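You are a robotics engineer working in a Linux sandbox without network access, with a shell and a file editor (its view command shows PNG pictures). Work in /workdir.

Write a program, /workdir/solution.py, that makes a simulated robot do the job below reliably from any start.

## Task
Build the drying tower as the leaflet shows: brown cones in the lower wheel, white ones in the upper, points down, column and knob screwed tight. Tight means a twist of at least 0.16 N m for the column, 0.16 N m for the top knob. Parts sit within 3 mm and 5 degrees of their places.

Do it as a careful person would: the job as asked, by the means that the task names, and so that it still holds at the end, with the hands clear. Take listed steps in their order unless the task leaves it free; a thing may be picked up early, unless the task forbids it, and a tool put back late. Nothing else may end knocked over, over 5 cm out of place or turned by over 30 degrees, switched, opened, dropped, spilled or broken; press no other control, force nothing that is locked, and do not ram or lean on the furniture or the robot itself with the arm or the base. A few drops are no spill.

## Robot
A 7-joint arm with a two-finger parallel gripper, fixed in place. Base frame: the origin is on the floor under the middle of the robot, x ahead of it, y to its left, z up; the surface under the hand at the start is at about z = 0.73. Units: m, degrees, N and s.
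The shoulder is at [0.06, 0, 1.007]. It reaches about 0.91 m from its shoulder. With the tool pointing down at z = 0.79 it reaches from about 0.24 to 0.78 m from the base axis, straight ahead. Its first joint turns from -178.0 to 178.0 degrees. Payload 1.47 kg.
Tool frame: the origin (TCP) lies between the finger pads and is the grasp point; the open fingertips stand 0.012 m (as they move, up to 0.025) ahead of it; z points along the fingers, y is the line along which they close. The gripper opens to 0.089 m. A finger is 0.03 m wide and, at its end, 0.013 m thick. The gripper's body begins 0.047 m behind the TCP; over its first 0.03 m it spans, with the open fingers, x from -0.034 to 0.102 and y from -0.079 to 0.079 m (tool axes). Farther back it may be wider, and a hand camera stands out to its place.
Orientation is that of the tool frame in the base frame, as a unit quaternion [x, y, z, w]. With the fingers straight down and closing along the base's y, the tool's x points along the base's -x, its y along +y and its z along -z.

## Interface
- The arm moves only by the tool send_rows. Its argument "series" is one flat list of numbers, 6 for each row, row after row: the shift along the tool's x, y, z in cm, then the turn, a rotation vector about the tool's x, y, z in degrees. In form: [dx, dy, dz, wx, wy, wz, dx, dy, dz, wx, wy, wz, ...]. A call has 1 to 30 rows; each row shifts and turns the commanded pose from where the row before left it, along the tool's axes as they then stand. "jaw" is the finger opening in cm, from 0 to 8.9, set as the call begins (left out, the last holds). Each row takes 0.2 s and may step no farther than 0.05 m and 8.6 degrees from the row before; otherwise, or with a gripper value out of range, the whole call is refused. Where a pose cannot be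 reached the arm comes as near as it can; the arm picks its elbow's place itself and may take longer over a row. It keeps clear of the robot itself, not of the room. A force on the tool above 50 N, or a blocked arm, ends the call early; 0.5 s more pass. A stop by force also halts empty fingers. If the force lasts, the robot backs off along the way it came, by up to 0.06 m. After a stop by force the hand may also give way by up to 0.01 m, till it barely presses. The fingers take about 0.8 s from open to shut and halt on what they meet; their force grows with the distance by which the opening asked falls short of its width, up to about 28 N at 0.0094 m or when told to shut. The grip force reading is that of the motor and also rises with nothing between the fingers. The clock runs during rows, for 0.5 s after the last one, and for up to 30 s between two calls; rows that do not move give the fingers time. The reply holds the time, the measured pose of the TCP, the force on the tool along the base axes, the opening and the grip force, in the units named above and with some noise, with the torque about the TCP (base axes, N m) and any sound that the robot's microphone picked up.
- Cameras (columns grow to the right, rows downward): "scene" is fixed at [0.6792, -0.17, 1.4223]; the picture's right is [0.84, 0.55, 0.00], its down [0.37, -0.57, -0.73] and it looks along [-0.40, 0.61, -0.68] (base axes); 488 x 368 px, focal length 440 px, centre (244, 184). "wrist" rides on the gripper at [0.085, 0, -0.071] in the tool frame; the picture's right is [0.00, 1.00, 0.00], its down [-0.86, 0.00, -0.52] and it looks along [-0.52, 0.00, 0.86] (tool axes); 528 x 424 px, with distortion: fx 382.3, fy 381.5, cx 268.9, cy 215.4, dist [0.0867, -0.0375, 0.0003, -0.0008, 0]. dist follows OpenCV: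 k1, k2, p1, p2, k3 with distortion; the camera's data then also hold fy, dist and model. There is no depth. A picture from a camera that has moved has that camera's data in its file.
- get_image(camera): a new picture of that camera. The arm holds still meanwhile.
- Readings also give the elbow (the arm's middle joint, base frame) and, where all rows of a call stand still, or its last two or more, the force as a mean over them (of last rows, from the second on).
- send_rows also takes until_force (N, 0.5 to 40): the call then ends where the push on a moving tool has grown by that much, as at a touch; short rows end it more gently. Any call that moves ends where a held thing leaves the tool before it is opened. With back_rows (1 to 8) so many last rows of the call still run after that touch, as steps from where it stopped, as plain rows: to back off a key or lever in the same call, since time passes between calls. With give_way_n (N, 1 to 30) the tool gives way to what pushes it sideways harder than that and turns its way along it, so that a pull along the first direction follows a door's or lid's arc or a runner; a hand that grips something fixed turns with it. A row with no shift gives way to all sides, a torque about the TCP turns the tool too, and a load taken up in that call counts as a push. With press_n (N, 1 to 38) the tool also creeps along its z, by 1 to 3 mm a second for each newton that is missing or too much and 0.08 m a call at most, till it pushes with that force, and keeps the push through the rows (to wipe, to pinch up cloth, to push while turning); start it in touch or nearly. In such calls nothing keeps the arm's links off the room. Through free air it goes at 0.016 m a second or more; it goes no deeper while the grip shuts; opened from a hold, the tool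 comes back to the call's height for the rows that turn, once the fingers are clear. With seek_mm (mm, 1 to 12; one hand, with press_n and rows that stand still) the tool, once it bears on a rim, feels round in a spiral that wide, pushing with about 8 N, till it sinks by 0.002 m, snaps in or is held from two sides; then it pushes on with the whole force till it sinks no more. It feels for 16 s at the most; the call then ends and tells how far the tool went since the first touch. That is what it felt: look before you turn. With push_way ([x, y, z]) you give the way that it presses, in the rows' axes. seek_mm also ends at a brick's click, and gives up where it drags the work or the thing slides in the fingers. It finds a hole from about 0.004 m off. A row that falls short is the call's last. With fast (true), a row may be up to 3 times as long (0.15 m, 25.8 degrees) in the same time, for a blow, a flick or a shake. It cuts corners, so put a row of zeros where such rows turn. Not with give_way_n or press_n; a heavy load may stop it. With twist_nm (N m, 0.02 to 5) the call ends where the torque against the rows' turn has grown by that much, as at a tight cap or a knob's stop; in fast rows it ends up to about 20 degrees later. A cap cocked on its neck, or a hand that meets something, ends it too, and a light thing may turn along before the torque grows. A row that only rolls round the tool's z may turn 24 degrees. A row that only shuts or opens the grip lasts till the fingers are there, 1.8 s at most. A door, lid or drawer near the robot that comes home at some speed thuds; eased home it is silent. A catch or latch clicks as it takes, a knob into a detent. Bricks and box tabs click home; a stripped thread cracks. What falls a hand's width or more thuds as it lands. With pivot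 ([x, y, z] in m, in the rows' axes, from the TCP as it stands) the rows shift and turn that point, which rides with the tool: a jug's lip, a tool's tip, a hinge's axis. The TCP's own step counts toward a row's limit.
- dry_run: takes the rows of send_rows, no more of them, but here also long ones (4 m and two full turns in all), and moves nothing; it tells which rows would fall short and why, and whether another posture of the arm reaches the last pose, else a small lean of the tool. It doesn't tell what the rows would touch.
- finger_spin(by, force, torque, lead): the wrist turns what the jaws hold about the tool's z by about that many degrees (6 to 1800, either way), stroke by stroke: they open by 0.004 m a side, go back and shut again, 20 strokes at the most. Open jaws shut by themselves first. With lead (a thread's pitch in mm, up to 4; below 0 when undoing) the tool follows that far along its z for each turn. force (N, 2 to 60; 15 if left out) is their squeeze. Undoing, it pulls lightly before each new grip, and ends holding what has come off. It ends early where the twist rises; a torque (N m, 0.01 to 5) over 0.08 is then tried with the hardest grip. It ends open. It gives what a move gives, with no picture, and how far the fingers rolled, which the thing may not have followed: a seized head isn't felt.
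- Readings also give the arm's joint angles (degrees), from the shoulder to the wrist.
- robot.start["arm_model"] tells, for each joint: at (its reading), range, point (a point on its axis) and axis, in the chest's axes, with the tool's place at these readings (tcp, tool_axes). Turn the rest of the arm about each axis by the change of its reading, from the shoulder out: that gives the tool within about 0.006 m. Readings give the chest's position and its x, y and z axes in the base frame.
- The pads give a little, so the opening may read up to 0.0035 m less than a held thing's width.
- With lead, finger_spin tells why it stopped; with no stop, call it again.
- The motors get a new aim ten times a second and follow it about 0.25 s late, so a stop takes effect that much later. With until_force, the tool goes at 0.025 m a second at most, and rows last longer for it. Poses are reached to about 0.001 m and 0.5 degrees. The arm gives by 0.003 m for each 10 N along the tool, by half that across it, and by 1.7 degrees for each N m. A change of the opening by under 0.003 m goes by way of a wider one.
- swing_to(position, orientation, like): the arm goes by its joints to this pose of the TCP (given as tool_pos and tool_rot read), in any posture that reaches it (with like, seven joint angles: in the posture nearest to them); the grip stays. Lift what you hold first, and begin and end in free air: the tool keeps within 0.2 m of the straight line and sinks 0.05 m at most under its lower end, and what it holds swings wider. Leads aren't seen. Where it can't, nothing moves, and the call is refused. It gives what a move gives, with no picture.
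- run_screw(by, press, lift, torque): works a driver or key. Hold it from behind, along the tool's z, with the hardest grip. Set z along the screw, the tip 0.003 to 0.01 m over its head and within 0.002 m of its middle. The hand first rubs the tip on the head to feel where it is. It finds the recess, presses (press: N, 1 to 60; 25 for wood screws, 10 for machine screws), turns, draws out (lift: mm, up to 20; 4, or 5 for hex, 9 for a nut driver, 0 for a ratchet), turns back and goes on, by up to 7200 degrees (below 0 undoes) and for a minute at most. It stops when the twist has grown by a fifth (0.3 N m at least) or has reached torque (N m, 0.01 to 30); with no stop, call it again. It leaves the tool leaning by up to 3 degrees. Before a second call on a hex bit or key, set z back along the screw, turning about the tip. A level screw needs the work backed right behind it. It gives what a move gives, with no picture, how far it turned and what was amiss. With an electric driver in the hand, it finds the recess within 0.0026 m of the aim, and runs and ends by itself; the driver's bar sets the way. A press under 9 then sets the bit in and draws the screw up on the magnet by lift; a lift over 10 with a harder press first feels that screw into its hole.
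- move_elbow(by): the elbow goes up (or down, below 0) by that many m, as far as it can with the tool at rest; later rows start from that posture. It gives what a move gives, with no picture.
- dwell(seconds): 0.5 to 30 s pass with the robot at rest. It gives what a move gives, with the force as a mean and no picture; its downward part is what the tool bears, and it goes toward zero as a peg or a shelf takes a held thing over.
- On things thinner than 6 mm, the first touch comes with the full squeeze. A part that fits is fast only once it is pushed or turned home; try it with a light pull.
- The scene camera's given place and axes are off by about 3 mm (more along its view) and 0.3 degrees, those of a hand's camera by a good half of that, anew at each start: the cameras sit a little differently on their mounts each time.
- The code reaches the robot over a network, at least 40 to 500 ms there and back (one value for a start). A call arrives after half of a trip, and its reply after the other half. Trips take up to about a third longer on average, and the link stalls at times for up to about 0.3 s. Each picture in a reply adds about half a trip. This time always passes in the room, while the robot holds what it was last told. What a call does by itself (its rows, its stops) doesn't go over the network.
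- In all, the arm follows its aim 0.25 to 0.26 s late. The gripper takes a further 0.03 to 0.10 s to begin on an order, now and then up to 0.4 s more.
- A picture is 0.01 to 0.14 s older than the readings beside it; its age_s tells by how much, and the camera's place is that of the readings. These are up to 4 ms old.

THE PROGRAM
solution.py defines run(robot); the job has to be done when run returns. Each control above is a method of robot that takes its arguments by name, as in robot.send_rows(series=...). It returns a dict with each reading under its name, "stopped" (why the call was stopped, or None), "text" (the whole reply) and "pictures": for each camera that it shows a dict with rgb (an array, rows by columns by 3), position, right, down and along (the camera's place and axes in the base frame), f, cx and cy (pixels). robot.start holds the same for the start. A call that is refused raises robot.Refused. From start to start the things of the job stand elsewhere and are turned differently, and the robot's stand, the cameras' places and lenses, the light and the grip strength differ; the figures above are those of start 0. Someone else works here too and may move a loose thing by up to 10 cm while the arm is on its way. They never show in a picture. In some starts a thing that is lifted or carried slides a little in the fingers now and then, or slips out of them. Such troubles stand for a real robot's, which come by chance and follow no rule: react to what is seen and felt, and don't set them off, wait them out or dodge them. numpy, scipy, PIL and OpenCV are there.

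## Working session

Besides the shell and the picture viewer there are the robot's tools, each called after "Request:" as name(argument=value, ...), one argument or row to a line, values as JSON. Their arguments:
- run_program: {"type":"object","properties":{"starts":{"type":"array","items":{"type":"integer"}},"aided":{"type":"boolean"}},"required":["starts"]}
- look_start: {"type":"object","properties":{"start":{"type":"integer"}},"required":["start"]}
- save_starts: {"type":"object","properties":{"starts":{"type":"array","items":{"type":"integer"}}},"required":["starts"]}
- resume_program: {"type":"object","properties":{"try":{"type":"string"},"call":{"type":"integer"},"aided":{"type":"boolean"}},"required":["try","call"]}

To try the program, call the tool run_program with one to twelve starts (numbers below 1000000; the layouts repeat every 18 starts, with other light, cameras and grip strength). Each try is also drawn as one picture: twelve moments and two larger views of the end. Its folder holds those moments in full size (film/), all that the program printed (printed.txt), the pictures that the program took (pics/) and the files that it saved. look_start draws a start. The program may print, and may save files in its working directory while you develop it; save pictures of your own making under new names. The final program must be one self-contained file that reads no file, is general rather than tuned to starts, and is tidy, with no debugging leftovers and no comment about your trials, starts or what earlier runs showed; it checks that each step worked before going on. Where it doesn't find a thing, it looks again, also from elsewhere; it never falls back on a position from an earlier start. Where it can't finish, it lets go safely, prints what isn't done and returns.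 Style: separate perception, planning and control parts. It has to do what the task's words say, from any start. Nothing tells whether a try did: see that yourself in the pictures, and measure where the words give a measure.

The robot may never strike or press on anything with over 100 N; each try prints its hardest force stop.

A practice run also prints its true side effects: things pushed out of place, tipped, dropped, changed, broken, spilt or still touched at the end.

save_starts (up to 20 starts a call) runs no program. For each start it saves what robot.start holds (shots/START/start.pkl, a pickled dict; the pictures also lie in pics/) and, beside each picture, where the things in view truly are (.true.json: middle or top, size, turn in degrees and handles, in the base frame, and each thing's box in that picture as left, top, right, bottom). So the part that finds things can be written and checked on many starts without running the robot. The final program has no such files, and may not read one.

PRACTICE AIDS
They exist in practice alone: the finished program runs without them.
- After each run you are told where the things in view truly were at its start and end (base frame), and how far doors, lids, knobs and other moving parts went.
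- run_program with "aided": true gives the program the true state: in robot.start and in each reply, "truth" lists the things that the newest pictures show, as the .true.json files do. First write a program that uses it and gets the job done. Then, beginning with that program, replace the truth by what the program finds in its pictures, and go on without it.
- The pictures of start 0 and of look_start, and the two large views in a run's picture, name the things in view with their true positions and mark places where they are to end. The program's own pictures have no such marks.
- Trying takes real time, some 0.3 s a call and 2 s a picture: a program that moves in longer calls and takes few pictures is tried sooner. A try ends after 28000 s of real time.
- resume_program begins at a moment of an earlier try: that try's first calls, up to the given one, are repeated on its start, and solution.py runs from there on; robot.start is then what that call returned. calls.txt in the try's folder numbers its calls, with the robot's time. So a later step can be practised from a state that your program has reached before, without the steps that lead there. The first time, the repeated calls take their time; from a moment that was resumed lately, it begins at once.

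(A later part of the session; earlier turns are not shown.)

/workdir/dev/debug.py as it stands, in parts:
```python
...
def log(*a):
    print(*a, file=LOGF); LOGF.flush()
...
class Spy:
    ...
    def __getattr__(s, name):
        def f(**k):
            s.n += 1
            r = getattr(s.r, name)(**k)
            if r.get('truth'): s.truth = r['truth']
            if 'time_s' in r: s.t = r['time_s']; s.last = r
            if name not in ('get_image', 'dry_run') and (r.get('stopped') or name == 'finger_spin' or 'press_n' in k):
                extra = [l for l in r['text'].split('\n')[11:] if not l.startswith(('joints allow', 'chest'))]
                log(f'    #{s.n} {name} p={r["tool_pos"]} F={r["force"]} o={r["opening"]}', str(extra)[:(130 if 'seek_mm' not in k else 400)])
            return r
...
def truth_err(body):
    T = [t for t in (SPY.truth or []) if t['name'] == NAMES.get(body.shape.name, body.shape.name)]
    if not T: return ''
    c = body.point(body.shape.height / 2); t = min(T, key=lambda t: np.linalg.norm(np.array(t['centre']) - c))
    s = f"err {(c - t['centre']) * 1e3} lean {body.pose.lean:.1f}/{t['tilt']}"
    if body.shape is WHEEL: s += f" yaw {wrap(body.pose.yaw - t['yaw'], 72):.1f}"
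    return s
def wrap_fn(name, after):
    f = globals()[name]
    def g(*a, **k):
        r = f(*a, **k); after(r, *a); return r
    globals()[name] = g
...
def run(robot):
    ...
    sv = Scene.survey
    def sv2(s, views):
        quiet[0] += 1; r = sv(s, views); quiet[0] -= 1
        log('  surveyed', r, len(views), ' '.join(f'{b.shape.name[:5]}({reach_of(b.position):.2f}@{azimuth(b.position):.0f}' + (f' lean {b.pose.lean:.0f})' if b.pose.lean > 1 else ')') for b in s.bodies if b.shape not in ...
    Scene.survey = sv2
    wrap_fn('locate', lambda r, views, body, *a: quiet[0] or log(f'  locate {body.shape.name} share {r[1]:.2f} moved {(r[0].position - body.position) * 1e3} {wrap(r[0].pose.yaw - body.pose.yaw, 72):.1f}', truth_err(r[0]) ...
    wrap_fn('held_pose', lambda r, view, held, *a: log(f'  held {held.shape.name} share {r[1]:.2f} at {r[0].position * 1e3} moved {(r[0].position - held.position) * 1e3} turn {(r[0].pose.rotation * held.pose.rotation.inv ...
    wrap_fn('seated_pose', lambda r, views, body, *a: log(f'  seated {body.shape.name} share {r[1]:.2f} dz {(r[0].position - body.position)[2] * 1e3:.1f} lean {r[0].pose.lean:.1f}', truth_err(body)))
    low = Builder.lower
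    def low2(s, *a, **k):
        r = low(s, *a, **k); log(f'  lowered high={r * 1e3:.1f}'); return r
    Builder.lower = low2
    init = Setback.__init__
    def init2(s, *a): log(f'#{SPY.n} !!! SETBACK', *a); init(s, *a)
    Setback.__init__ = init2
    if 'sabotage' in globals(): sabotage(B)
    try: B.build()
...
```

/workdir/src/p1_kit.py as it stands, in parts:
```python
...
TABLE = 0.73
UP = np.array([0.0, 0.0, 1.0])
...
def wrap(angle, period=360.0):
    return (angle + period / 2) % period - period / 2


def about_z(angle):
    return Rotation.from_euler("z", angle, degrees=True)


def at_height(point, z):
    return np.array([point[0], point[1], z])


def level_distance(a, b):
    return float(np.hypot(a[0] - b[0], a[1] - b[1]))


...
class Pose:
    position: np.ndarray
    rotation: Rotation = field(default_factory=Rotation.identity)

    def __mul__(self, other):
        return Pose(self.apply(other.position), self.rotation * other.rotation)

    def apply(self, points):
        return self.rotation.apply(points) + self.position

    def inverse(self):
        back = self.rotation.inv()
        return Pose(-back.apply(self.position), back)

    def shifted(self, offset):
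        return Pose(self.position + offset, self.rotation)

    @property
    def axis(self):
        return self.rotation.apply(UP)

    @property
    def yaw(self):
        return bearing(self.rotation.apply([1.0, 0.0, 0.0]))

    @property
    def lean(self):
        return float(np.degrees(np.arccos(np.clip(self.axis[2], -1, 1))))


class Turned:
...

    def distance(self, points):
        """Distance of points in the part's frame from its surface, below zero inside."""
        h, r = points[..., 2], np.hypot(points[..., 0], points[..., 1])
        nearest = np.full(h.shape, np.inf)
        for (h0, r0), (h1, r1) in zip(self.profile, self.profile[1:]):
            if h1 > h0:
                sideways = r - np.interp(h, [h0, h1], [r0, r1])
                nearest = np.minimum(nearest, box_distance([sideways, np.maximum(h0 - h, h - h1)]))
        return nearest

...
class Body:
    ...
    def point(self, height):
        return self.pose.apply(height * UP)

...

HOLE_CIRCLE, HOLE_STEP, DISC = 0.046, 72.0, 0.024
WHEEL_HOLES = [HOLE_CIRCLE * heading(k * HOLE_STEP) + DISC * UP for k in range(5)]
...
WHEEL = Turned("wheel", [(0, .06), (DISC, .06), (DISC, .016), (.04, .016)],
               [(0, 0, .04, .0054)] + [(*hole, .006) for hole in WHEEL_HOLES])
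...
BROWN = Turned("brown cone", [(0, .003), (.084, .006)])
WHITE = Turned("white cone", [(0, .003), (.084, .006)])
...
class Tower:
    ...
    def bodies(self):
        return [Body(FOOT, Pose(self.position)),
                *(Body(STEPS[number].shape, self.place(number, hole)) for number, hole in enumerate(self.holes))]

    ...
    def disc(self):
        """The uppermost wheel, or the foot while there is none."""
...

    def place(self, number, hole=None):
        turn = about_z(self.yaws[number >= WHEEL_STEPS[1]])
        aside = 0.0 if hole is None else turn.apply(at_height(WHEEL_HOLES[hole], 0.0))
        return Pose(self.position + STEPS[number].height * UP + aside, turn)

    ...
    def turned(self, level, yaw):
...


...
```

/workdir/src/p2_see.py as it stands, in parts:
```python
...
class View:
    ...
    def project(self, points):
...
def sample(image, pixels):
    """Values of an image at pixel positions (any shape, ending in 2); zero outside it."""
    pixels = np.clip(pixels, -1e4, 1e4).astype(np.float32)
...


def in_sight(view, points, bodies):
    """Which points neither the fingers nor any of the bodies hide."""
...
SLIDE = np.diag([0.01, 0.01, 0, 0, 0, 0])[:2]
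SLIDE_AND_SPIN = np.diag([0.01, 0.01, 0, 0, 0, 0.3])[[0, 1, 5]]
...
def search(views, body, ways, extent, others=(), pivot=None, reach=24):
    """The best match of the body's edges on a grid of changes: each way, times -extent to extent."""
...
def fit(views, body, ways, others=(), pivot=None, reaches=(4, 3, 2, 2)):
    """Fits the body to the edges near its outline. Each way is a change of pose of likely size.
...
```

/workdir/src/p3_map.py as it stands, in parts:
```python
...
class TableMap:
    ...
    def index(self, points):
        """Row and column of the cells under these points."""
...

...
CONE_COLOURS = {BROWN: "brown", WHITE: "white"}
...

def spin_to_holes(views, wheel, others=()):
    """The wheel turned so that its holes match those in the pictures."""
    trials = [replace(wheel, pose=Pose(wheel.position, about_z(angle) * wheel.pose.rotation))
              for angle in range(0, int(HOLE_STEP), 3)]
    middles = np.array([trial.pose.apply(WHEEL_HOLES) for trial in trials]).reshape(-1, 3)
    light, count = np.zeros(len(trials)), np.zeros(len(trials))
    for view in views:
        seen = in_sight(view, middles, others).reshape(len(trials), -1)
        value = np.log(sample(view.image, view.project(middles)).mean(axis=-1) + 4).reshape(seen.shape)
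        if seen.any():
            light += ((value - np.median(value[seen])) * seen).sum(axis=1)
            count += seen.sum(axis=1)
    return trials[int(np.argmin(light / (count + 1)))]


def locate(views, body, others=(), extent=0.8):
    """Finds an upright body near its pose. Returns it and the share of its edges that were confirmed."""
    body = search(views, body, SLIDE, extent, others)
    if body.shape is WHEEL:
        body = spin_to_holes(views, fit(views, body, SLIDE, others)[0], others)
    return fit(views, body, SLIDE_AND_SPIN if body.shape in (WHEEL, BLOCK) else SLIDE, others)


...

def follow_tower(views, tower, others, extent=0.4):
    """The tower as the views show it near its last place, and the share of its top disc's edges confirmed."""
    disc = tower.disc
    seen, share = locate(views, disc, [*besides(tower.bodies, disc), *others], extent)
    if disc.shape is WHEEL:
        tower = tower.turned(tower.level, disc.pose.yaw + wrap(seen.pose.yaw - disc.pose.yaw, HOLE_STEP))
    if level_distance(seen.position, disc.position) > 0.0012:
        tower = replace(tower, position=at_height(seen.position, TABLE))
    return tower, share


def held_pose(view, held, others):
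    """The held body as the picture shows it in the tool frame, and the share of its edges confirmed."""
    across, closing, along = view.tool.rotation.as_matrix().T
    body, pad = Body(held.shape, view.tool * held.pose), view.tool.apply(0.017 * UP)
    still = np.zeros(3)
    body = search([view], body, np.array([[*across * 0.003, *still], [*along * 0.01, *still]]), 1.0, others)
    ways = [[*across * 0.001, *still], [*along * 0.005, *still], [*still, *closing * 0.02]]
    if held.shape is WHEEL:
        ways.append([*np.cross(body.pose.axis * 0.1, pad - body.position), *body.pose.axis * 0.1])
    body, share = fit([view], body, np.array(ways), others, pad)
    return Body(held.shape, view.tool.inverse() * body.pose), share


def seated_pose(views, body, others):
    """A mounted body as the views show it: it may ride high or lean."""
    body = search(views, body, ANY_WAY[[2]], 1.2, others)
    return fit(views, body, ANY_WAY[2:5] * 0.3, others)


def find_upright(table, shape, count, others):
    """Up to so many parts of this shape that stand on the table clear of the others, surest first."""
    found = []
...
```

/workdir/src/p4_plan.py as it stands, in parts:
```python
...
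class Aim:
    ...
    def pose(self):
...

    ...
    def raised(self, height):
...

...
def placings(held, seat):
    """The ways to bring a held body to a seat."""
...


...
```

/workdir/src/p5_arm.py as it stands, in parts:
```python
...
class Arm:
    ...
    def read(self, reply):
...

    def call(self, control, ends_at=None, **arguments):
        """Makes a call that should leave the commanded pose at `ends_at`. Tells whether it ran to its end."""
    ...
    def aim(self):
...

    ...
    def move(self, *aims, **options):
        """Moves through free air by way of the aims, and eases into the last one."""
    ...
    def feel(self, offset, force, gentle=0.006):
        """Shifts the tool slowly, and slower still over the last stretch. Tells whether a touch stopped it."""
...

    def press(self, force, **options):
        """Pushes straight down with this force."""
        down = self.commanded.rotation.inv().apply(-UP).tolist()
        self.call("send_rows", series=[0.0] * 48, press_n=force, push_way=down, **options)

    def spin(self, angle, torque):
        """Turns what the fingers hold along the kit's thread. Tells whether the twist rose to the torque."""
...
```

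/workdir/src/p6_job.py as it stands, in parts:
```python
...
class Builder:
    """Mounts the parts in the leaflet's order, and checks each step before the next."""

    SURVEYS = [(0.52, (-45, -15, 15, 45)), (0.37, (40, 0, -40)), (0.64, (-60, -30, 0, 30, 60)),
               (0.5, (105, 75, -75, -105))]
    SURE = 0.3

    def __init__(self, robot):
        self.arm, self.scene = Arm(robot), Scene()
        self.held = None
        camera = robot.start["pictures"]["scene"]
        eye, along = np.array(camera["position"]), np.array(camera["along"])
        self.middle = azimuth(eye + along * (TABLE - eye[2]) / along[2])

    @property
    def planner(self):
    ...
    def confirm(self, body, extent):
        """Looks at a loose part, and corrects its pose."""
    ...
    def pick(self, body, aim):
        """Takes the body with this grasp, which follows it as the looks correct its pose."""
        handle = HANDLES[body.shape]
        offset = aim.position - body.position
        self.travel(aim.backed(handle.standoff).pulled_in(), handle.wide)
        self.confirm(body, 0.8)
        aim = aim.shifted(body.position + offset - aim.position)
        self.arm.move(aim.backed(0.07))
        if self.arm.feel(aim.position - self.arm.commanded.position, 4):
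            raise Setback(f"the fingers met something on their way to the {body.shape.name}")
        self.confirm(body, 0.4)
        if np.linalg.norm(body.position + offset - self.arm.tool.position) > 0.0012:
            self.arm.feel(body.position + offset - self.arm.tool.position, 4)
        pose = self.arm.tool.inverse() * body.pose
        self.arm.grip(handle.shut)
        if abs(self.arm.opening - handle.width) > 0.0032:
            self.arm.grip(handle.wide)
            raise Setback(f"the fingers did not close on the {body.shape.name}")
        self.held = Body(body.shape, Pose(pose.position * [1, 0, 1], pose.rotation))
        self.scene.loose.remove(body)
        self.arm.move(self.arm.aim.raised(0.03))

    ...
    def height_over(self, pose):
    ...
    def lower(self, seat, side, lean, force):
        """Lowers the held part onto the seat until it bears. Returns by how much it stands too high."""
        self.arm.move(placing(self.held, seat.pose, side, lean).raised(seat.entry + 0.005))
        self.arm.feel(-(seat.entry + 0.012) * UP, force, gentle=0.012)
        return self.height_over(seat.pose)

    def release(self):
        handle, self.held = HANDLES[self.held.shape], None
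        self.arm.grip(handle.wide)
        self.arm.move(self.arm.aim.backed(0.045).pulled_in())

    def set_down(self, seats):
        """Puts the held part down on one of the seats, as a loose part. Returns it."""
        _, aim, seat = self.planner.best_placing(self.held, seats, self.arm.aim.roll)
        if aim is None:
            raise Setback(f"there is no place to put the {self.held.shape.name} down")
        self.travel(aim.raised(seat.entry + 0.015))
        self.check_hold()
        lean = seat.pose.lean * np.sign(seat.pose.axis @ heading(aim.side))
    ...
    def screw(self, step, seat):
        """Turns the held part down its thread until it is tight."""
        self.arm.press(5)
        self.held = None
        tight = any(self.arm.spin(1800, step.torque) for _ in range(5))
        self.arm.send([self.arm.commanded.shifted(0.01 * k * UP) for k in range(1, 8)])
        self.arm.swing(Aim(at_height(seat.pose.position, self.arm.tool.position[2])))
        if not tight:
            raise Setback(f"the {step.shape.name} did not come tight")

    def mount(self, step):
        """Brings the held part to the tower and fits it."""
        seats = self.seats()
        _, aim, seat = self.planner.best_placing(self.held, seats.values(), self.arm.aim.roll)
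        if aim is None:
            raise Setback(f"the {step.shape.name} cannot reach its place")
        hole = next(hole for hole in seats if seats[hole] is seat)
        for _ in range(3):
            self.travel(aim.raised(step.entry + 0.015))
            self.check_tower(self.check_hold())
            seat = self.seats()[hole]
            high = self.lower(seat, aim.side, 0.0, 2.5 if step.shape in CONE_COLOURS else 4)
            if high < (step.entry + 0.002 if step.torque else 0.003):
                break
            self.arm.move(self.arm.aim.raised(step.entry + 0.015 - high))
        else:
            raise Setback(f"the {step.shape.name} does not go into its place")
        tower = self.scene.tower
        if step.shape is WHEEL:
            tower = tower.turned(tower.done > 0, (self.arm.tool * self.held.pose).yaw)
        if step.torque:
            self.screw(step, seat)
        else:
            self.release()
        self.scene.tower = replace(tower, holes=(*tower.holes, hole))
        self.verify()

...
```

```bash
cd /workdir && python - <<'E'
def sub(f,a,b,n=1):
    p=open(f).read(); assert p.count(a)>=1,(f,a); open(f,'w').write(p.replace(a,b) if n==0 else p.replace(a,b,n))
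K,S,M,P,A,J=['src/'+x for x in('p1_kit.py','p2_see.py','p3_map.py','p4_plan.py','p5_arm.py','p6_job.py')]
sub(K,'''HOLE_CIRCLE, HOLE_STEP''','''class Group:
    """The shape of several bodies that move as one, in the frame of the first."""

    def __init__(self, bodies):
        self.members = [Body(body.shape, bodies[0].pose.inverse() * body.pose) for body in bodies]
        self.name, self.radius = bodies[0].shape.name, bodies[0].shape.radius
        self.height = max(member.point(member.shape.height)[2] for member in self.members)

    def distance(self, points):
        return np.min([member.distance(points) for member in self.members], axis=0)

    def edges(self, eye):
        found = [(member.pose, *member.shape.edges(member.pose.inverse().apply(eye))) for member in self.members]
        return (np.vstack([pose.apply(points) for pose, points, _ in found]),
                np.vstack([pose.rotation.apply(tangents) for pose, _, tangents in found]))


HOLE_CIRCLE, HOLE_STEP''')
sub(K,'''    def distance(self, points):
        local = (points - self.position)''','''    def spun(self, angle):
        return Body(self.shape, self.pose * Pose(np.zeros(3), about_z(angle)))

    def distance(self, points):
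        local = (points - self.position)''')
sub(K,'''    def place(self, number, hole=None):''','''    @property
    def cones(self):
        """The cones in the uppermost wheel."""
        return [body for body in self.bodies[self.bodies.index(self.disc):] if body.shape in (BROWN, WHITE)]

    def place(self, number, hole=None):''')
p=open(M).read()
a=p.index('def spin_to_holes'); b=p.index('def locate(')
p=p[:a]+'''def spin_to_holes(views, wheel, others=()):
    """The wheel turned so that its holes, open or filled, match the spots of other colour in the pictures."""
    trials = [wheel.spun(angle) for angle in range(0, int(HOLE_STEP), 3)]
    middles = np.array([trial.pose.apply(WHEEL_HOLES) for trial in trials]).reshape(-1, 3)
    oddness, count = np.zeros(len(trials)), np.zeros(len(trials))
    for view in views:
        seen = in_sight(view, middles, others).reshape(len(trials), -1)
        colours = np.log(sample(view.image, view.project(middles)) + 4).reshape(*seen.shape, 3)
        if seen.any():
            change = colours - np.median(colours[seen], axis=0)
            oddness += (np.minimum(np.maximum(-change.mean(axis=-1), change[..., 0] - change[..., 2]), 0.6) * seen).sum(axis=1)
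            count += seen.sum(axis=1)
    return trials[int(np.argmax(oddness / (count + 1)))]


'''+p[b:]
a=p.index('def follow_tower'); b=p.index('def seated_pose(')
p=p[:a]+'''def follow_tower(views, tower, others, extent=0.4):
    """The tower as the views show it near its last place, and the share of its top's edges confirmed."""
    members = [tower.disc, *tower.cones]
    others = [*others, *(body for body in tower.bodies if body not in members)]
    top = search(views, Body(Group(members), tower.disc.pose), SLIDE, extent, others)
    top, share = fit(views, top, SLIDE_AND_SPIN, others)
    if tower.disc.shape is WHEEL:
        spun = spin_to_holes(views, top, others)
        if abs(wrap(spun.pose.yaw - top.pose.yaw, HOLE_STEP)) > 3:
            rival = max((fit(views, spun.spun(k * HOLE_STEP), SLIDE_AND_SPIN, others)
                         for k in range(5 if tower.cones else 1)), key=lambda result: result[1])
            top, share = rival if rival[1] > share + 0.02 else (top, share)
        tower = tower.turned(tower.level, top.pose.yaw)
    if level_distance(top.position, tower.position) > 0.0015:
        tower = replace(tower, position=at_height(top.position, TABLE))
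    return tower, share


def held_pose(view, held, others):
    """The held body as the picture shows it in the tool frame, and the share of its edges confirmed."""
    across, closing, along = view.tool.rotation.as_matrix().T
    body, pad = Body(held.shape, view.tool * held.pose), view.tool.apply(0.017 * UP)
    still = np.zeros(3)
    body = search([view], body, np.array([[*along * 0.008, *still]]), 1.0, others)
    ways = [[*across * 0.0001, *still], [*along * 0.003, *still], [*still, *closing * 0.003]]
    if held.shape is WHEEL:
        ways.append([*np.cross(body.pose.axis * 0.1, pad - body.position), *body.pose.axis * 0.1])
    body, share = fit([view], body, np.array(ways), others, pad)
    return Body(held.shape, view.tool.inverse() * body.pose), share


'''+p[b:]
open(M,'w').write(p)
sub(A,'''    def press(self, force, **options):
        """Pushes straight down with this force."""
        down = self.commanded.rotation.inv().apply(-UP).tolist()
        self.call("send_rows", series=[0.0] * 48, press_n=force, push_way=down, **options)
''','''    def seek(self, width):
        """Pushes down lightly and feels round for a hole or a stud. Tells whether it was found."""
        down = self.commanded.rotation.inv().apply(-UP).tolist()
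        self.call("send_rows", series=[0.0] * 48, press_n=6, push_way=down, seek_mm=width * 1000)
        return "it sank" in (self.stopped or "")
''')
sub(J,'''        self.arm.press(5)
        self.held = None
        tight = any(self.arm.spin(1800, step.torque) for _ in range(5))
''','''        self.held = None
        for _ in range(5):
            tight = self.arm.spin(1800, step.torque)
            if self.arm.stopped:
                break
''')
sub(J,'''        self.arm.feel(-(seat.entry + 0.012) * UP, force, gentle=0.012)
        return self.height_over(seat.pose)
''','''        self.arm.feel(-(seat.entry + 0.012) * UP, force, gentle=0.012)
        return self.height_over(seat.pose)

    def insert(self, step, seat, side):
        """Lowers the held part into its hole or onto its stud. Tells whether it went in."""
        if step.shape in CONE_COLOURS:
            return self.lower(seat, side, 0.0, 2.5) < 0.008
        high = self.lower(seat, side, 0.0, 4)
        if step.torque:
            return high < step.entry + 0.006 and self.arm.seek(0.005)
        for _ in range(2):
            if high > 0.007 and self.arm.seek(0.004):
                high = self.height_over(seat.pose)
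        return high < 0.007
''')
sub(J,'''            high = self.lower(seat, aim.side, 0.0, 2.5 if step.shape in CONE_COLOURS else 4)
            if high < (step.entry + 0.002 if step.torque else 0.003):
                break
            self.arm.move(self.arm.aim.raised(step.entry + 0.015 - high))
''','''            aim = min(placings(self.held, seat), key=lambda other: abs(wrap(other.side - aim.side)))
            if self.insert(step, seat, aim.side):
                break
            self.arm.move(self.arm.aim.raised(step.entry + 0.015 - self.height_over(seat.pose)))
''')
sub(J,'''    SURVEYS = [(0.52, (-45, -15, 15, 45)), (0.37, (40, 0, -40)), (0.64, (-60, -30, 0, 30, 60)),
               (0.5, (105, 75, -75, -105))]''','''    SURVEYS = [(0.52, (-45, -15, 15, 45)), (0.37, (40, 0, -40)), (0.62, (-30, 0, 30))]''')
sub(J,'''        self.confirm(body, 0.4)
        if np.linalg.norm(body.position + offset - self.arm.tool.position) > 0.0012:
            self.arm.feel(body.position + offset - self.arm.tool.position, 4)
''','''        before = body.position
        self.confirm(body, 0.4)
        if np.linalg.norm(body.position - before) > 0.003:
            self.arm.feel(body.position - before, 4)
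        else:
            body.pose = body.pose.shifted((before - body.position) / 2)
''')
D='dev/debug.py'
sub(D,'''    low = Builder.lower''','''    wrap_fn('follow_tower', lambda r, views, t, *a: quiet[0] or log(f'  tower share {r[1]:.2f} moved {(r[0].position - t.position) * 1e3} {np.subtract(r[0].yaws, t.yaws)}', truth_err(r[0].disc)))
    low = Builder.lower''')
sub(D,'''        r = low(s, *a, **k); log(f'  lowered high={r * 1e3:.1f}'); return r''','''        r = low(s, *a, **k); log(f'  lowered high={r * 1e3:.1f} off {(s.arm.tool.position - s.arm.commanded.position) * 1e3}'); return r''')
sub(D,'''(r.get('stopped') or name''','''((r.get('stopped') and 'changed by as much' not in r['stopped']) or 'heard' in r['text'] or name''')
sub(D,'''130 if 'seek_mm' not in k else 400''','''130 if 'seek_mm' not in k else 190''')
E
./build.sh dev/debug.py
```

```text
(no output)
```

Request:
run_program(
  starts=[0,1,4,6,16,14],
  aided=true,
)

```text
start 0: the program ran to its end; ended at 748 s after 274 calls; force stops 0; side effects: none; picture: runs/016_start0/film.png
truly, at the start (base frame, m): tower foot middle [0.254, 0.35, 0.765], turned -80.0 degrees; cone wheel middle [0.414, 0.527, 0.75], turned -33.0 degrees; cone wheel middle [0.229, 0.634, 0.75], turned -43.0 degrees; brown cone middle [0.431, 0.297, 0.78], turned -41.0 degrees; brown cone middle [0.46, 0.272, 0.78], turned -41.0 degrees; brown cone middle [0.489, 0.248, 0.78], turned -41.0 degrees; brown cone middle [0.517, 0.223, 0.78], turned -41.0 degrees; brown cone middle [0.546, 0.198, 0.78], turned -41.0 degrees; white cone middle [0.46, 0.331, 0.78], turned -41.0 degrees; white cone middle [0.489, 0.307, 0.78], turned -41.0 degrees; white cone middle [0.518, 0.282, 0.78], turned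 -41.0 degrees; white cone middle [0.547, 0.257, 0.78], turned -41.0 degrees; white cone middle [0.576, 0.233, 0.78], turned -41.0 degrees; column middle [0.031, 0.634, 0.786], turned -31.0 degrees; top knob middle [0.163, 0.55, 0.741], turned -73.0 degrees; carrying block middle [0.503, 0.265, 0.745], turned -41.0 degrees
truly, at the end (base frame, m): tower foot middle [0.254, 0.35, 0.765], turned -80.0 degrees; cone wheel middle [0.254, 0.35, 0.872], turned 62.0 degrees; cone wheel middle [0.254, 0.35, 0.77], turned -79.0 degrees; brown cone middle [0.263, 0.305, 0.795], turned 161.0 degrees; brown cone middle [0.213, 0.328, 0.795], turned 85.0 degrees; brown cone middle [0.3, 0.344, 0.795], turned -72.0 degrees; white cone middle [0.222, 0.383, 0.897], turned -9.0 degrees; white cone middle [0.212, 0.331, 0.897], turned -7.0 degrees; white cone middle [0.261, 0.305, 0.897], turned -17.0 degrees; white cone middle [0.3, 0.342, 0.897], turned -15.0 degrees; white cone middle [0.276, 0.391, 0.897], turned -3.0 degrees; column middle [0.254, 0.35, 0.847], turned -47.0 degrees; top knob middle [0.254, 0.35, 0.904], turned -93.0 degrees; carrying block middle [0.503, 0.265, 0.745], turned -41.0 degrees

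start 1: the program ran to its end; ended at 746 s after 261 calls; force stops 0; side effects: none; picture: runs/016_start1/film.png
truly, at the start (base frame, m): tower foot middle [0.422, 0.397, 0.765], turned 44.0 degrees; cone wheel middle [0.186, 0.464, 0.75], turned -124.0 degrees; cone wheel middle [0.23, 0.728, 0.75], turned 163.0 degrees; brown cone middle [0.507, 0.267, 0.78], turned -22.0 degrees; brown cone middle [0.542, 0.252, 0.78], turned -22.0 degrees; brown cone middle [0.578, 0.238, 0.78], turned -22.0 degrees; brown cone middle [0.613, 0.224, 0.78], turned -22.0 degrees; brown cone middle [0.648, 0.209, 0.78], turned -22.0 degrees; white cone middle [0.524, 0.308, 0.78], turned -22.0 degrees; white cone middle [0.559, 0.294, 0.78], turned -22.0 degrees; white cone middle [0.595, 0.28, 0.78], turned -22.0 degrees; white cone middle [0.63, 0.265, 0.78], turned -22.0 degrees; white cone middle [0.665, 0.251, 0.78], turned -22.0 degrees; column middle [0.288, 0.616, 0.786], turned -71.0 degrees; top knob middle [0.329, 0.248, 0.741], turned -8.0 degrees
truly, at the end (base frame, m): tower foot middle [0.422, 0.396, 0.765], turned 44.0 degrees; cone wheel middle [0.422, 0.396, 0.872], turned -168.0 degrees; cone wheel middle [0.422, 0.396, 0.77], turned 120.0 degrees; brown cone middle [0.377, 0.387, 0.795], turned 139.0 degrees; brown cone middle [0.416, 0.35, 0.795], turned -101.0 degrees; brown cone middle [0.464, 0.377, 0.795], turned -102.0 degrees; brown cone middle [0.399, 0.437, 0.795], turned 85.0 degrees; white cone middle [0.524, 0.308, 0.78], turned -22.0 degrees; white cone middle [0.559, 0.294, 0.78], turned -22.0 degrees; white cone middle [0.595, 0.28, 0.78], turned -22.0 degrees; white cone middle [0.63, 0.265, 0.78], turned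 -22.0 degrees; white cone middle [0.665, 0.251, 0.78], turned -22.0 degrees; column middle [0.422, 0.396, 0.847], turned -92.0 degrees; top knob middle [0.422, 0.396, 0.904], turned 41.0 degrees
SETBACK the part slipped out of the fingers
SETBACK no white cone was found
SETBACK no white cone was found
SETBACK no white cone was found

start 4: the program ran to its end; ended at 814 s after 287 calls; force stops 0; side effects: none; picture: runs/016_start4/film.png
truly, at the start (base frame, m): tower foot middle [0.441, 0.466, 0.765], turned 100.0 degrees; cone wheel middle [0.161, 0.589, 0.75], turned 156.0 degrees; cone wheel middle [0.349, 0.652, 0.75], turned 64.0 degrees; brown cone middle [0.53, 0.294, 0.78], turned -23.0 degrees; brown cone middle [0.565, 0.279, 0.78], turned -23.0 degrees; brown cone middle [0.6, 0.265, 0.78], turned -23.0 degrees; brown cone middle [0.635, 0.25, 0.78], turned -23.0 degrees; brown cone middle [0.67, 0.235, 0.78], turned -23.0 degrees; white cone middle [0.547, 0.336, 0.78], turned -23.0 degrees; white cone middle [0.582, 0.321, 0.78], turned -23.0 degrees; white cone middle [0.617, 0.306, 0.78], turned -23.0 degrees; white cone middle [0.652, 0.292, 0.78], turned -23.0 degrees; white cone middle [0.687, 0.277, 0.78], turned -23.0 degrees; column middle [0.147, 0.732, 0.786], turned -46.0 degrees; top knob middle [0.271, 0.533, 0.741], turned 119.0 degrees; carrying block middle [0.608, 0.286, 0.745], turned -23.0 degrees
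truly, at the end (base frame, m): tower foot middle [0.441, 0.466, 0.765], turned 100.0 degrees; cone wheel middle [0.441, 0.466, 0.872], turned 123.0 degrees; cone wheel middle [0.44, 0.466, 0.77], turned 51.0 degrees; brown cone middle [0.396, 0.454, 0.795], turned 139.0 degrees; brown cone middle [0.415, 0.505, 0.795], turned 62.0 degrees; white cone middle [0.417, 0.505, 0.897], turned -12.0 degrees; white cone middle [0.397, 0.455, 0.897], turned -16.0 degrees; white cone middle [0.439, 0.42, 0.897], turned -19.0 degrees; white cone middle [0.47, 0.502, 0.897], turned -14.0 degrees; white cone middle [0.484, 0.449, 0.897], turned -15.0 degrees; top knob middle [0.441, 0.466, 0.904], turned 95.0 degrees; leaflet middle [0.574, 0.773, 0.863], turned -58.0 degrees; carrying block middle [0.608, 0.286, 0.745], turned -23.0 degrees

start 6: the program ran to its end; ended at 269 s after 113 calls; force stops 0; side effects: none; picture: runs/016_start6/film.png
truly, at the start (base frame, m): tower foot middle [0.386, 0.357, 0.765], turned 91.0 degrees; cone wheel middle [0.169, 0.493, 0.75], turned 136.0 degrees; cone wheel middle [0.3, 0.781, 0.75], turned 171.0 degrees; brown cone middle [0.591, 0.346, 0.78], turned -74.0 degrees; brown cone middle [0.601, 0.31, 0.78], turned -74.0 degrees; brown cone middle [0.612, 0.273, 0.78], turned -74.0 degrees; brown cone middle [0.622, 0.237, 0.78], turned -74.0 degrees; brown cone middle [0.632, 0.2, 0.78], turned -74.0 degrees; white cone middle [0.634, 0.359, 0.78], turned -74.0 degrees; white cone middle [0.645, 0.322, 0.78], turned -74.0 degrees; white cone middle [0.655, 0.286, 0.78], turned -74.0 degrees; white cone middle [0.665, 0.249, 0.78], turned -74.0 degrees; white cone middle [0.676, 0.213, 0.78], turned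 -74.0 degrees; column middle [0.089, 0.586, 0.786], turned -15.0 degrees; top knob middle [0.436, 0.521, 0.741], turned -65.0 degrees; carrying block middle [0.633, 0.279, 0.745], turned -74.0 degrees
truly, at the end (base frame, m): tower foot middle [0.386, 0.356, 0.765], turned 91.0 degrees; cone wheel middle [0.169, 0.493, 0.75], turned 136.0 degrees; cone wheel middle [0.387, 0.355, 0.77], turned 122.0 degrees; brown cone middle [0.591, 0.346, 0.78], turned -74.0 degrees; brown cone middle [0.601, 0.31, 0.78], turned -74.0 degrees; brown cone middle [0.612, 0.273, 0.78], turned -74.0 degrees; brown cone middle [0.622, 0.237, 0.78], turned -74.0 degrees; brown cone middle [0.632, 0.2, 0.78], turned -74.0 degrees; white cone middle [0.634, 0.359, 0.78], turned -74.0 degrees; white cone middle [0.645, 0.322, 0.78], turned -74.0 degrees; white cone middle [0.655, 0.286, 0.78], turned -74.0 degrees; white cone middle [0.665, 0.249, 0.78], turned -74.0 degrees; white cone middle [0.676, 0.213, 0.78], turned -74.0 degrees; column middle [0.326, 0.394, 0.772], turned -10.0 degrees; top knob middle [0.436, 0.521, 0.741], turned -65.0 degrees
SETBACK the part slipped out of the fingers
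SETBACK no column was found
SETBACK no column was found
SETBACK no column was found

start 16: the program ran to its end; ended at 426 s after 136 calls; force stops 0; side effects: none; picture: runs/016_start16/film.png
truly, at the start (base frame, m): tower foot middle [0.336, 0.023, 0.765], turned -173.0 degrees; cone wheel middle [0.411, 0.265, 0.75], turned 94.0 degrees; cone wheel middle [0.564, 0.319, 0.75], turned -7.0 degrees; brown cone middle [0.467, -0.055, 0.78], turned -88.0 degrees; brown cone middle [0.468, -0.093, 0.78], turned -88.0 degrees; brown cone middle [0.47, -0.131, 0.78], turned -88.0 degrees; brown cone middle [0.471, -0.169, 0.78], turned -88.0 degrees; brown cone middle [0.473, -0.207, 0.78], turned -88.0 degrees; white cone middle [0.512, -0.053, 0.78], turned -88.0 degrees; white cone middle [0.513, -0.091, 0.78], turned -88.0 degrees; white cone middle [0.515, -0.129, 0.78], turned -88.0 degrees; white cone middle [0.516, -0.167, 0.78], turned -88.0 degrees; white cone middle [0.518, -0.205, 0.78], turned -88.0 degrees; column middle [0.337, 0.404, 0.786], turned -106.0 degrees; top knob middle [0.585, -0.034, 0.741], turned -31.0 degrees
truly, at the end (base frame, m): tower foot middle [0.332, 0.025, 0.765], turned 8.0 degrees; cone wheel middle [0.411, 0.265, 0.75], turned 94.0 degrees; cone wheel middle [0.332, 0.025, 0.77], turned 115.0 degrees; brown cone middle [0.467, -0.055, 0.78], turned -88.0 degrees; brown cone middle [0.468, -0.093, 0.78], turned -88.0 degrees; brown cone middle [0.47, -0.131, 0.78], turned -88.0 degrees; brown cone middle [0.471, -0.169, 0.78], turned -88.0 degrees; brown cone middle [0.473, -0.207, 0.78], turned -88.0 degrees; white cone middle [0.512, -0.053, 0.78], turned -88.0 degrees; white cone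 middle [0.513, -0.091, 0.78], turned -88.0 degrees; white cone middle [0.515, -0.129, 0.78], turned -88.0 degrees; white cone middle [0.516, -0.167, 0.78], turned -88.0 degrees; white cone middle [0.518, -0.205, 0.78], turned -88.0 degrees; column middle [0.332, 0.025, 0.847], turned -129.0 degrees; top knob middle [0.585, -0.034, 0.741], turned -31.0 degrees
SETBACK the column did not come tight
SETBACK no column was found
SETBACK no column was found
SETBACK no column was found

start 14: the program ran to its end; ended at 598 s after 246 calls; force stops 0; side effects: tower wheel is still touched; picture: runs/016_start14/film.png
truly, at the start (base frame, m): tower foot middle [0.342, 0.452, 0.765], turned -46.0 degrees; cone wheel middle [0.16, 0.562, 0.75], turned -135.0 degrees; cone wheel middle [0.376, 0.672, 0.75], turned 37.0 degrees; brown cone middle [0.479, 0.396, 0.78], turned -58.0 degrees; brown cone middle [0.499, 0.364, 0.78], turned -58.0 degrees; brown cone middle [0.519, 0.331, 0.78], turned -58.0 degrees; brown cone middle [0.539, 0.299, 0.78], turned -58.0 degrees; brown cone middle [0.559, 0.267, 0.78], turned -58.0 degrees; white cone middle [0.517, 0.42, 0.78], turned -58.0 degrees; white cone middle [0.537, 0.387, 0.78], turned -58.0 degrees; white cone middle [0.557, 0.355, 0.78], turned -58.0 degrees; white cone middle [0.577, 0.323, 0.78], turned -58.0 degrees; white cone middle [0.597, 0.291, 0.78], turned -58.0 degrees; column middle [0.248, 0.761, 0.786], turned -69.0 degrees; top knob middle [0.259, 0.374, 0.741], turned -125.0 degrees; carrying block middle [0.538, 0.343, 0.745], turned -58.0 degrees
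truly, at the end (base frame, m): tower foot middle [0.342, 0.452, 0.765], turned -46.0 degrees; cone wheel middle [0.342, 0.452, 0.872], turned -156.0 degrees; cone wheel middle [0.342, 0.451, 0.77], turned 60.0 degrees; brown cone middle [0.387, 0.442, 0.795], turned -105.0 degrees; brown cone middle [0.347, 0.405, 0.795], turned 155.0 degrees; brown cone middle [0.3, 0.433, 0.795], turned 100.0 degrees; white cone middle [0.517, 0.42, 0.78], turned -58.0 degrees; white cone middle [0.537, 0.387, 0.78], turned -58.0 degrees; white cone middle [0.557, 0.355, 0.78], turned -58.0 degrees; white cone middle [0.577, 0.323, 0.78], turned -58.0 degrees; white cone middle [0.597, 0.291, 0.78], turned -58.0 degrees; column middle [0.342, 0.452, 0.847], turned -87.0 degrees; top knob middle [0.259, 0.374, 0.741], turned -125.0 degrees; carrying block middle [0.538, 0.343, 0.745], turned -58.0 degrees
SETBACK the part slipped out of the fingers
SETBACK the part slipped out of the fingers
SETBACK the part slipped out of the fingers
SETBACK the fingers met something on their way to the knob
```

```bash
cd /workdir && echo ==16; grep -A14 "screw col" runs/016_start16/dev.log | cut -c1-200; echo ==6; grep -B14 -A3 -m1 "SETBACK" runs/016_start6/dev.log | cut -c1-220; echo ==1;  grep -B6 -A6 -m1 "SETBACK" runs/016_start1/dev.log | cut -c1-220; echo ==14; grep -B7 -A60 -m1 "SETBACK" runs/016_start14/dev.log | cut -c1-220; for s in 0 1 4 14; do grep finger_spin runs/016_start$s/dev.log | grep stopped | cut -c1-170; done
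```

```text
==16
#66 t=170.6 cpu=17 screw column  J=[44, -40, -41, 162, -31, 55, 24]
    #67 finger_spin p=[0.3306, 0.0237, 0.8623] F=[-0.3, -0.7, -0.5] o=0.0379 ['fingers rolled: 910.0', 'strokes: 6']
    #68 finger_spin p=[0.3311, 0.0235, 0.8605] F=[-0.4, 0.7, 0.8] o=0.025 ['fingers rolled: 360.0', 'strokes: 6', 'stopped: the arm has no room for the strokes']
#70 !!! SETBACK the column did not come tight
#70 t=283.7 cpu=17 survey  J=[44, -40, -41, 163, -32, 54, 24]
    #72 send_rows p=[0.3306, 0.0237, 1.1504] F=[-0.1, -0.1, -0.1] o=0.089 ['heard: thud']
  surveyed False 4 foot(0.27@5) wheel(0.27@5) carry(0.45@-17) wheel(0.44@37) knob(0.53@-4) n=15
  surveyed False 7 foot(0.27@5) wheel(0.27@5) carry(0.45@-17) wheel(0.44@37) knob(0.53@-4) n=15
  surveyed False 10 foot(0.27@5) wheel(0.27@5) carry(0.87@-20) wheel(0.44@37) knob(0.53@-4) n=10
#92 !!! SETBACK no column was found
#92 t=326.7 cpu=40 survey  J=[47, 7, 3, 83, 0, 60, 1]
  surveyed False 4 foot(0.27@5) wheel(0.27@5) carry(0.45@-17) wheel(0.44@37) knob(0.53@-4) n=15
  surveyed False 7 foot(0.27@5) wheel(0.27@5) carry(0.45@-17) wheel(0.44@37) knob(0.53@-4) n=15
  surveyed False 10 foot(0.27@5) wheel(0.27@5) carry(0.84@-20) wheel(0.44@37) knob(0.53@-4) n=9
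#114 !!! SETBACK no column was found
==6
  locate wheel share 0.78 moved [-0.3 -0.3  0. ] -0.2 err [0.5 0.1 0. ] lean 0.0/0 yaw -0.1
#27 t=70.8 cpu=18 mount wheel J=[74, 65, -3, 54, 4, 32, -2]
  held wheel share 0.43 at [-24.8  -0.   47.8] moved [ 0.  -0.   0.2] turn [ 0.  0. -0.] o=0.0315 err [-0.2 -0.1 -0.7] lean 0.1/0 yaw -0.4
  tower share 0.00 moved [0. 0. 0.] [0. 0.] err [ 0.7 -0.3  0.2] lean 0.0/0
  lowered high=36.5 off [0.4 0.4 0. ]
    #33 send_rows p=[0.3845, 0.3539, 0.803] F=[0.5, 2.0, -1.0] o=0.0315 ['the tool went since the first touch: [-0.0004, -0.0023, -0.0005]', 'stopped in row 8: it sank and bears again, or is held from two sides; the comm
#35 t=95.5 cpu=18 verify  J=[138, 16, -86, 151, -19, 2, 53]
  tower share 0.65 moved [ 0. -2.  0.] [-0.3  0. ] err [ 0.7 -0.2  0. ] lean 0.0/0 yaw -2.0
  seated wheel share 0.63 dz -0.2 lean 0.0 err [ 0.7 -0.2  0. ] lean 0.0/0 yaw -2.0
#36 t=95.5 cpu=18 pick column r=0.587 roll=-15 pitch=0 J=[138, 16, -86, 151, -19, 2, 53]
  locate column share 0.68 moved [-0.8 -0.1  0. ] 0.0 err [0.3 0.4 0.2] lean 0.0/0
  locate column share 0.55 moved [ 0.3 -0.3  0. ] 0.0 err [0.6 0.1 0.2] lean 0.0/0
#45 t=112.3 cpu=19 mount column J=[125, 41, -48, 96, 35, 58, -6]
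    #47 send_rows p=[0.3776, 0.3626, 0.8883] F=[0.4, 0.2, 0.0] o=0.0 ['heard: thud', 'stopped in row 14: the held thing left the tool; the commanded pose is now the measured one']
#47 !!! SETBACK the part slipped out of the fingers
#47 t=117.7 cpu=19 survey  J=[115, 21, -70, 120, 25, 55, -18]
  surveyed False 4 foot(0.48@47) wheel(0.48@47) carry(0.64@26) wheel(0.51@77) knob(0.64@54) n=15
  surveyed False 7 foot(0.48@47) wheel(0.48@47) carry(0.64@26) wheel(0.51@77) knob(0.64@54) n=15
==1
  seated wheel share 0.68 dz 0.7 lean 1.1 err [-0.2  1.3  0. ] lean 0.0/0 yaw -0.2
#164 t=429.1 cpu=42 pick knob r=0.367 roll=-30 pitch=0 J=[54, 14, -7, 103, 2, 64, 17]
  locate knob share 0.79 moved [ 0.  -0.3  0. ] 0.0 err [-0.3  1.2  0.1] lean 0.0/0
  locate knob share 0.59 moved [-0.3 -0.3  0. ] 0.0 err [-0.6  0.8  0.1] lean 0.0/0
#173 t=443.9 cpu=42 mount knob J=[49, 0, -6, 150, 0, 29, 30]
    #175 send_rows p=[0.3836, 0.3379, 0.9486] F=[-2.0, -1.1, -1.8] o=0.0 ['heard: thud', 'stopped in row 7: the held thing left the tool; the commanded pose is now the measured one']
#175 !!! SETBACK the part slipped out of the fingers
#175 t=448.2 cpu=42 survey  J=[53, 1, -6, 119, 0, 60, 12]
  surveyed False 4 foot(0.54@48) wheel(0.54@48) colum(0.54@48) wheel(0.54@48) knob(0.38@44) n=10
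  surveyed False 7 foot(0.54@48) wheel(0.54@48) colum(0.54@48) wheel(0.54@48) knob(0.38@44) n=10
  surveyed False 10 foot(0.54@48) wheel(0.54@48) colum(0.54@48) wheel(0.54@48) knob(0.38@44) n=10
#197 t=481.4 cpu=58 pick knob r=0.383 roll=-30 pitch=0 J=[81, 7, 8, 83, -2, 60, 1]
  locate knob share 0.76 moved [-0.3 -0.   0. ] 0.0 err [-0.3  1.   0.1] lean 0.0/0
==14
  tower share 0.84 moved [0. 0. 0.] [1. 0.] err [0.  0.8 0. ] lean 0.0/0 yaw 1.0
  seated brown cone share 0.91 dz 1.6 lean 1.0 err [0.6 1.1 0. ] lean 0.0/0
#165 t=422.9 cpu=40 pick wheel r=0.571 roll=0 pitch=0 J=[54, 10, 1, 118, -1, 52, 141]
  locate wheel share 0.86 moved [ 0.6 -0.5  0. ] -0.4 err [ 0.4 -0.1  0. ] lean 0.0/0 yaw 0.1
  locate wheel share 0.68 moved [-0.2 -0.4  0. ] 0.0 err [ 0.2 -0.5  0. ] lean 0.0/0 yaw 0.1
#175 t=443.5 cpu=40 mount wheel J=[59, 32, 24, 102, -16, 49, 11]
    #176 send_rows p=[0.1608, 0.5622, 0.9673] F=[0.4, 0.4, -0.1] o=0.0 ['heard: thud', 'stopped in row 8: the held thing left the tool; the commanded pose is now the measured one']
#176 !!! SETBACK the part slipped out of the fingers
#176 t=445.8 cpu=40 survey  J=[57, 22, 27, 91, -10, 70, 7]
  surveyed True 4 foot(0.53@58) wheel(0.53@58) colum(0.53@58) carry(0.59@36) wheel(0.59@81) knob(0.42@62) n=16
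#186 t=458.6 cpu=50 pick wheel r=0.589 roll=0 pitch=0 J=[100, -14, 4, 105, 1, 57, -1]
  locate wheel share 0.89 moved [ 0.5 -0.2  0. ] 0.3 err [ 0.2 -0.2  0. ] lean 0.0/0 yaw -0.1
  locate wheel share 0.62 moved [-0.  -0.9  0. ] 0.0 err [ 0.2 -1.1  0. ] lean 0.0/0 yaw -0.0
#194 t=485.0 cpu=50 mount wheel J=[86, 33, -6, 98, 4, 49, -3]
    #195 send_rows p=[0.1531, 0.5818, 0.9684] F=[0.1, 0.0, 0.0] o=0.0003 ['heard: thud', 'stopped in row 8: the held thing left the tool; the commanded pose is now the measured one']
#195 !!! SETBACK the part slipped out of the fingers
#195 t=487.8 cpu=50 survey  J=[87, 24, -8, 86, 3, 71, -2]
  surveyed True 4 foot(0.53@58) wheel(0.53@58) colum(0.53@58) carry(0.59@36) wheel(0.59@81) knob(0.42@62) n=16
#205 t=501.5 cpu=60 pick wheel r=0.587 roll=0 pitch=0 J=[100, -14, 4, 105, 1, 58, -1]
  locate wheel share 0.86 moved [ 0.3 -0.8  0. ] -0.3 err [ 0.2 -0.9  0. ] lean 0.0/0 yaw -0.2
  locate wheel share 0.50 moved [-0.  -0.6  0. ] -2.2 err [ 0.2 -1.4  0. ] lean 0.0/0 yaw -2.4
#213 t=528.3 cpu=61 mount wheel J=[86, 32, -6, 99, 4, 49, -3]
    #214 send_rows p=[0.1505, 0.5815, 0.8158] F=[0.0, 2.0, 2.2] o=0.0002 ['stopped in row 1: the held thing left the tool; the commanded pose is now the measured one']
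#214 !!! SETBACK the part slipped out of the fingers
#214 t=529.2 cpu=61 survey  J=[86, 32, -5, 99, 4, 49, -3]
  surveyed True 4 foot(0.53@58) wheel(0.53@58) colum(0.53@58) carry(0.59@36) wheel(0.59@81) knob(0.42@62) n=16
#224 t=543.0 cpu=71 pick wheel r=0.588 roll=0 pitch=0 J=[98, -14, 6, 105, 2, 58, -1]
  locate wheel share 0.87 moved [ 0.6 -0.6  0. ] -0.1 err [ 0.1 -0.2  0. ] lean 0.0/0 yaw -0.3
  locate wheel share 0.61 moved [ 0.  -0.6  0. ] -0.1 err [ 0.1 -0.8  0. ] lean 0.0/0 yaw -0.3
#232 t=569.4 cpu=71 mount wheel J=[87, 33, -7, 98, 5, 49, -3]
  held wheel share 0.53 at [-1.1 -0.  51.3] moved [ 0.1 -0.  -0.5] turn [-0.   0.  -0.1] o=0.0307 err [ 0.2 -0.7  0.5] lean 0.2/0 yaw 0.0
  tower share 0.84 moved [0. 0. 0.] [-0.4  0. ] err [0.  0.8 0. ] lean 0.0/0 yaw 0.3
  lowered high=1.0 off [-0.1  0.   0. ]
#239 t=583.3 cpu=71 verify  J=[73, 13, -17, 104, 4, 63, -1]
  tower share 0.72 moved [0. 0. 0.] [ 0.  -0.3] err [ 0.  -0.2  0. ] lean 0.0/0 yaw -0.8
  seated wheel share 0.78 dz 0.6 lean 0.4 err [ 0.  -0.2  0. ] lean 0.0/0 yaw -0.8
#240 t=583.3 cpu=72 pick knob r=0.424 roll=150 pitch=0 J=[73, 13, -17, 104, 4, 63, -1]
  locate knob share 0.80 moved [0.4 0.4 0. ] 0.0 err [0.6 0.3 0.1] lean 0.0/0
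#246 !!! SETBACK the fingers met something on their way to the knob
END #246 t=597.5 done=8 cpu=72
    #52 finger_spin p=[0.2537, 0.3505, 0.862] F=[0.2, -0.4, 0.2] o=0.0379 ['fingers rolled: 398.0', 'strokes: 5', 'stopped: the twist at the wrist rose to the torque aske
    #184 finger_spin p=[0.2533, 0.35, 0.9257] F=[-0.2, 0.5, 0.4] o=0.0443 ['fingers rolled: 134.0', 'strokes: 3', 'stopped: the twist at the wrist rose to the torque aske
    #54 finger_spin p=[0.4219, 0.3956, 0.8643] F=[-0.5, -0.6, 0.1] o=0.038 ['fingers rolled: 311.0', 'strokes: 4', 'stopped: the twist at the wrist rose to the torque ask
    #214 finger_spin p=[0.4219, 0.3967, 0.9236] F=[-0.8, 0.2, 0.0] o=0.0444 ['fingers rolled: 135.0', 'strokes: 3', 'stopped: the twist at the wrist rose to the torque as
    #68 finger_spin p=[0.4406, 0.466, 0.8635] F=[0.6, -0.4, 0.3] o=0.0379 ['fingers rolled: 311.0', 'strokes: 4', 'stopped: the twist at the wrist rose to the torque aske
    #197 finger_spin p=[0.4405, 0.4663, 0.9245] F=[0.0, 0.4, -0.2] o=0.0444 ['fingers rolled: 184.0', 'strokes: 4', 'stopped: the twist at the wrist rose to the torque as
    #68 finger_spin p=[0.3416, 0.4512, 0.8632] F=[-0.1, -0.1, 0.0] o=0.038 ['fingers rolled: 364.0', 'strokes: 5', 'stopped: the twist at the wrist rose to the torque ask
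```

```bash
cd /workdir && ls runs/016_start14/film | head -20; python - <<'E'
from PIL import Image
ims=[Image.open(f'runs/016_start{s}/film.png').crop((0,600,1280,1000)) for s in (14,6,1)]
W=Image.new('RGB',(1280,1200))
for k,i in enumerate(ims): W.paste(i,(0,400*k))
W.save('tmp/m.png')
E
```

```text
00_0s.png
01_28s.png
02_64s.png
03_83s.png
04_103s.png
05_123s.png
06_246s.png
07_293s.png
08_345s.png
09_407s.png
10_516s.png
11_598s.png
```

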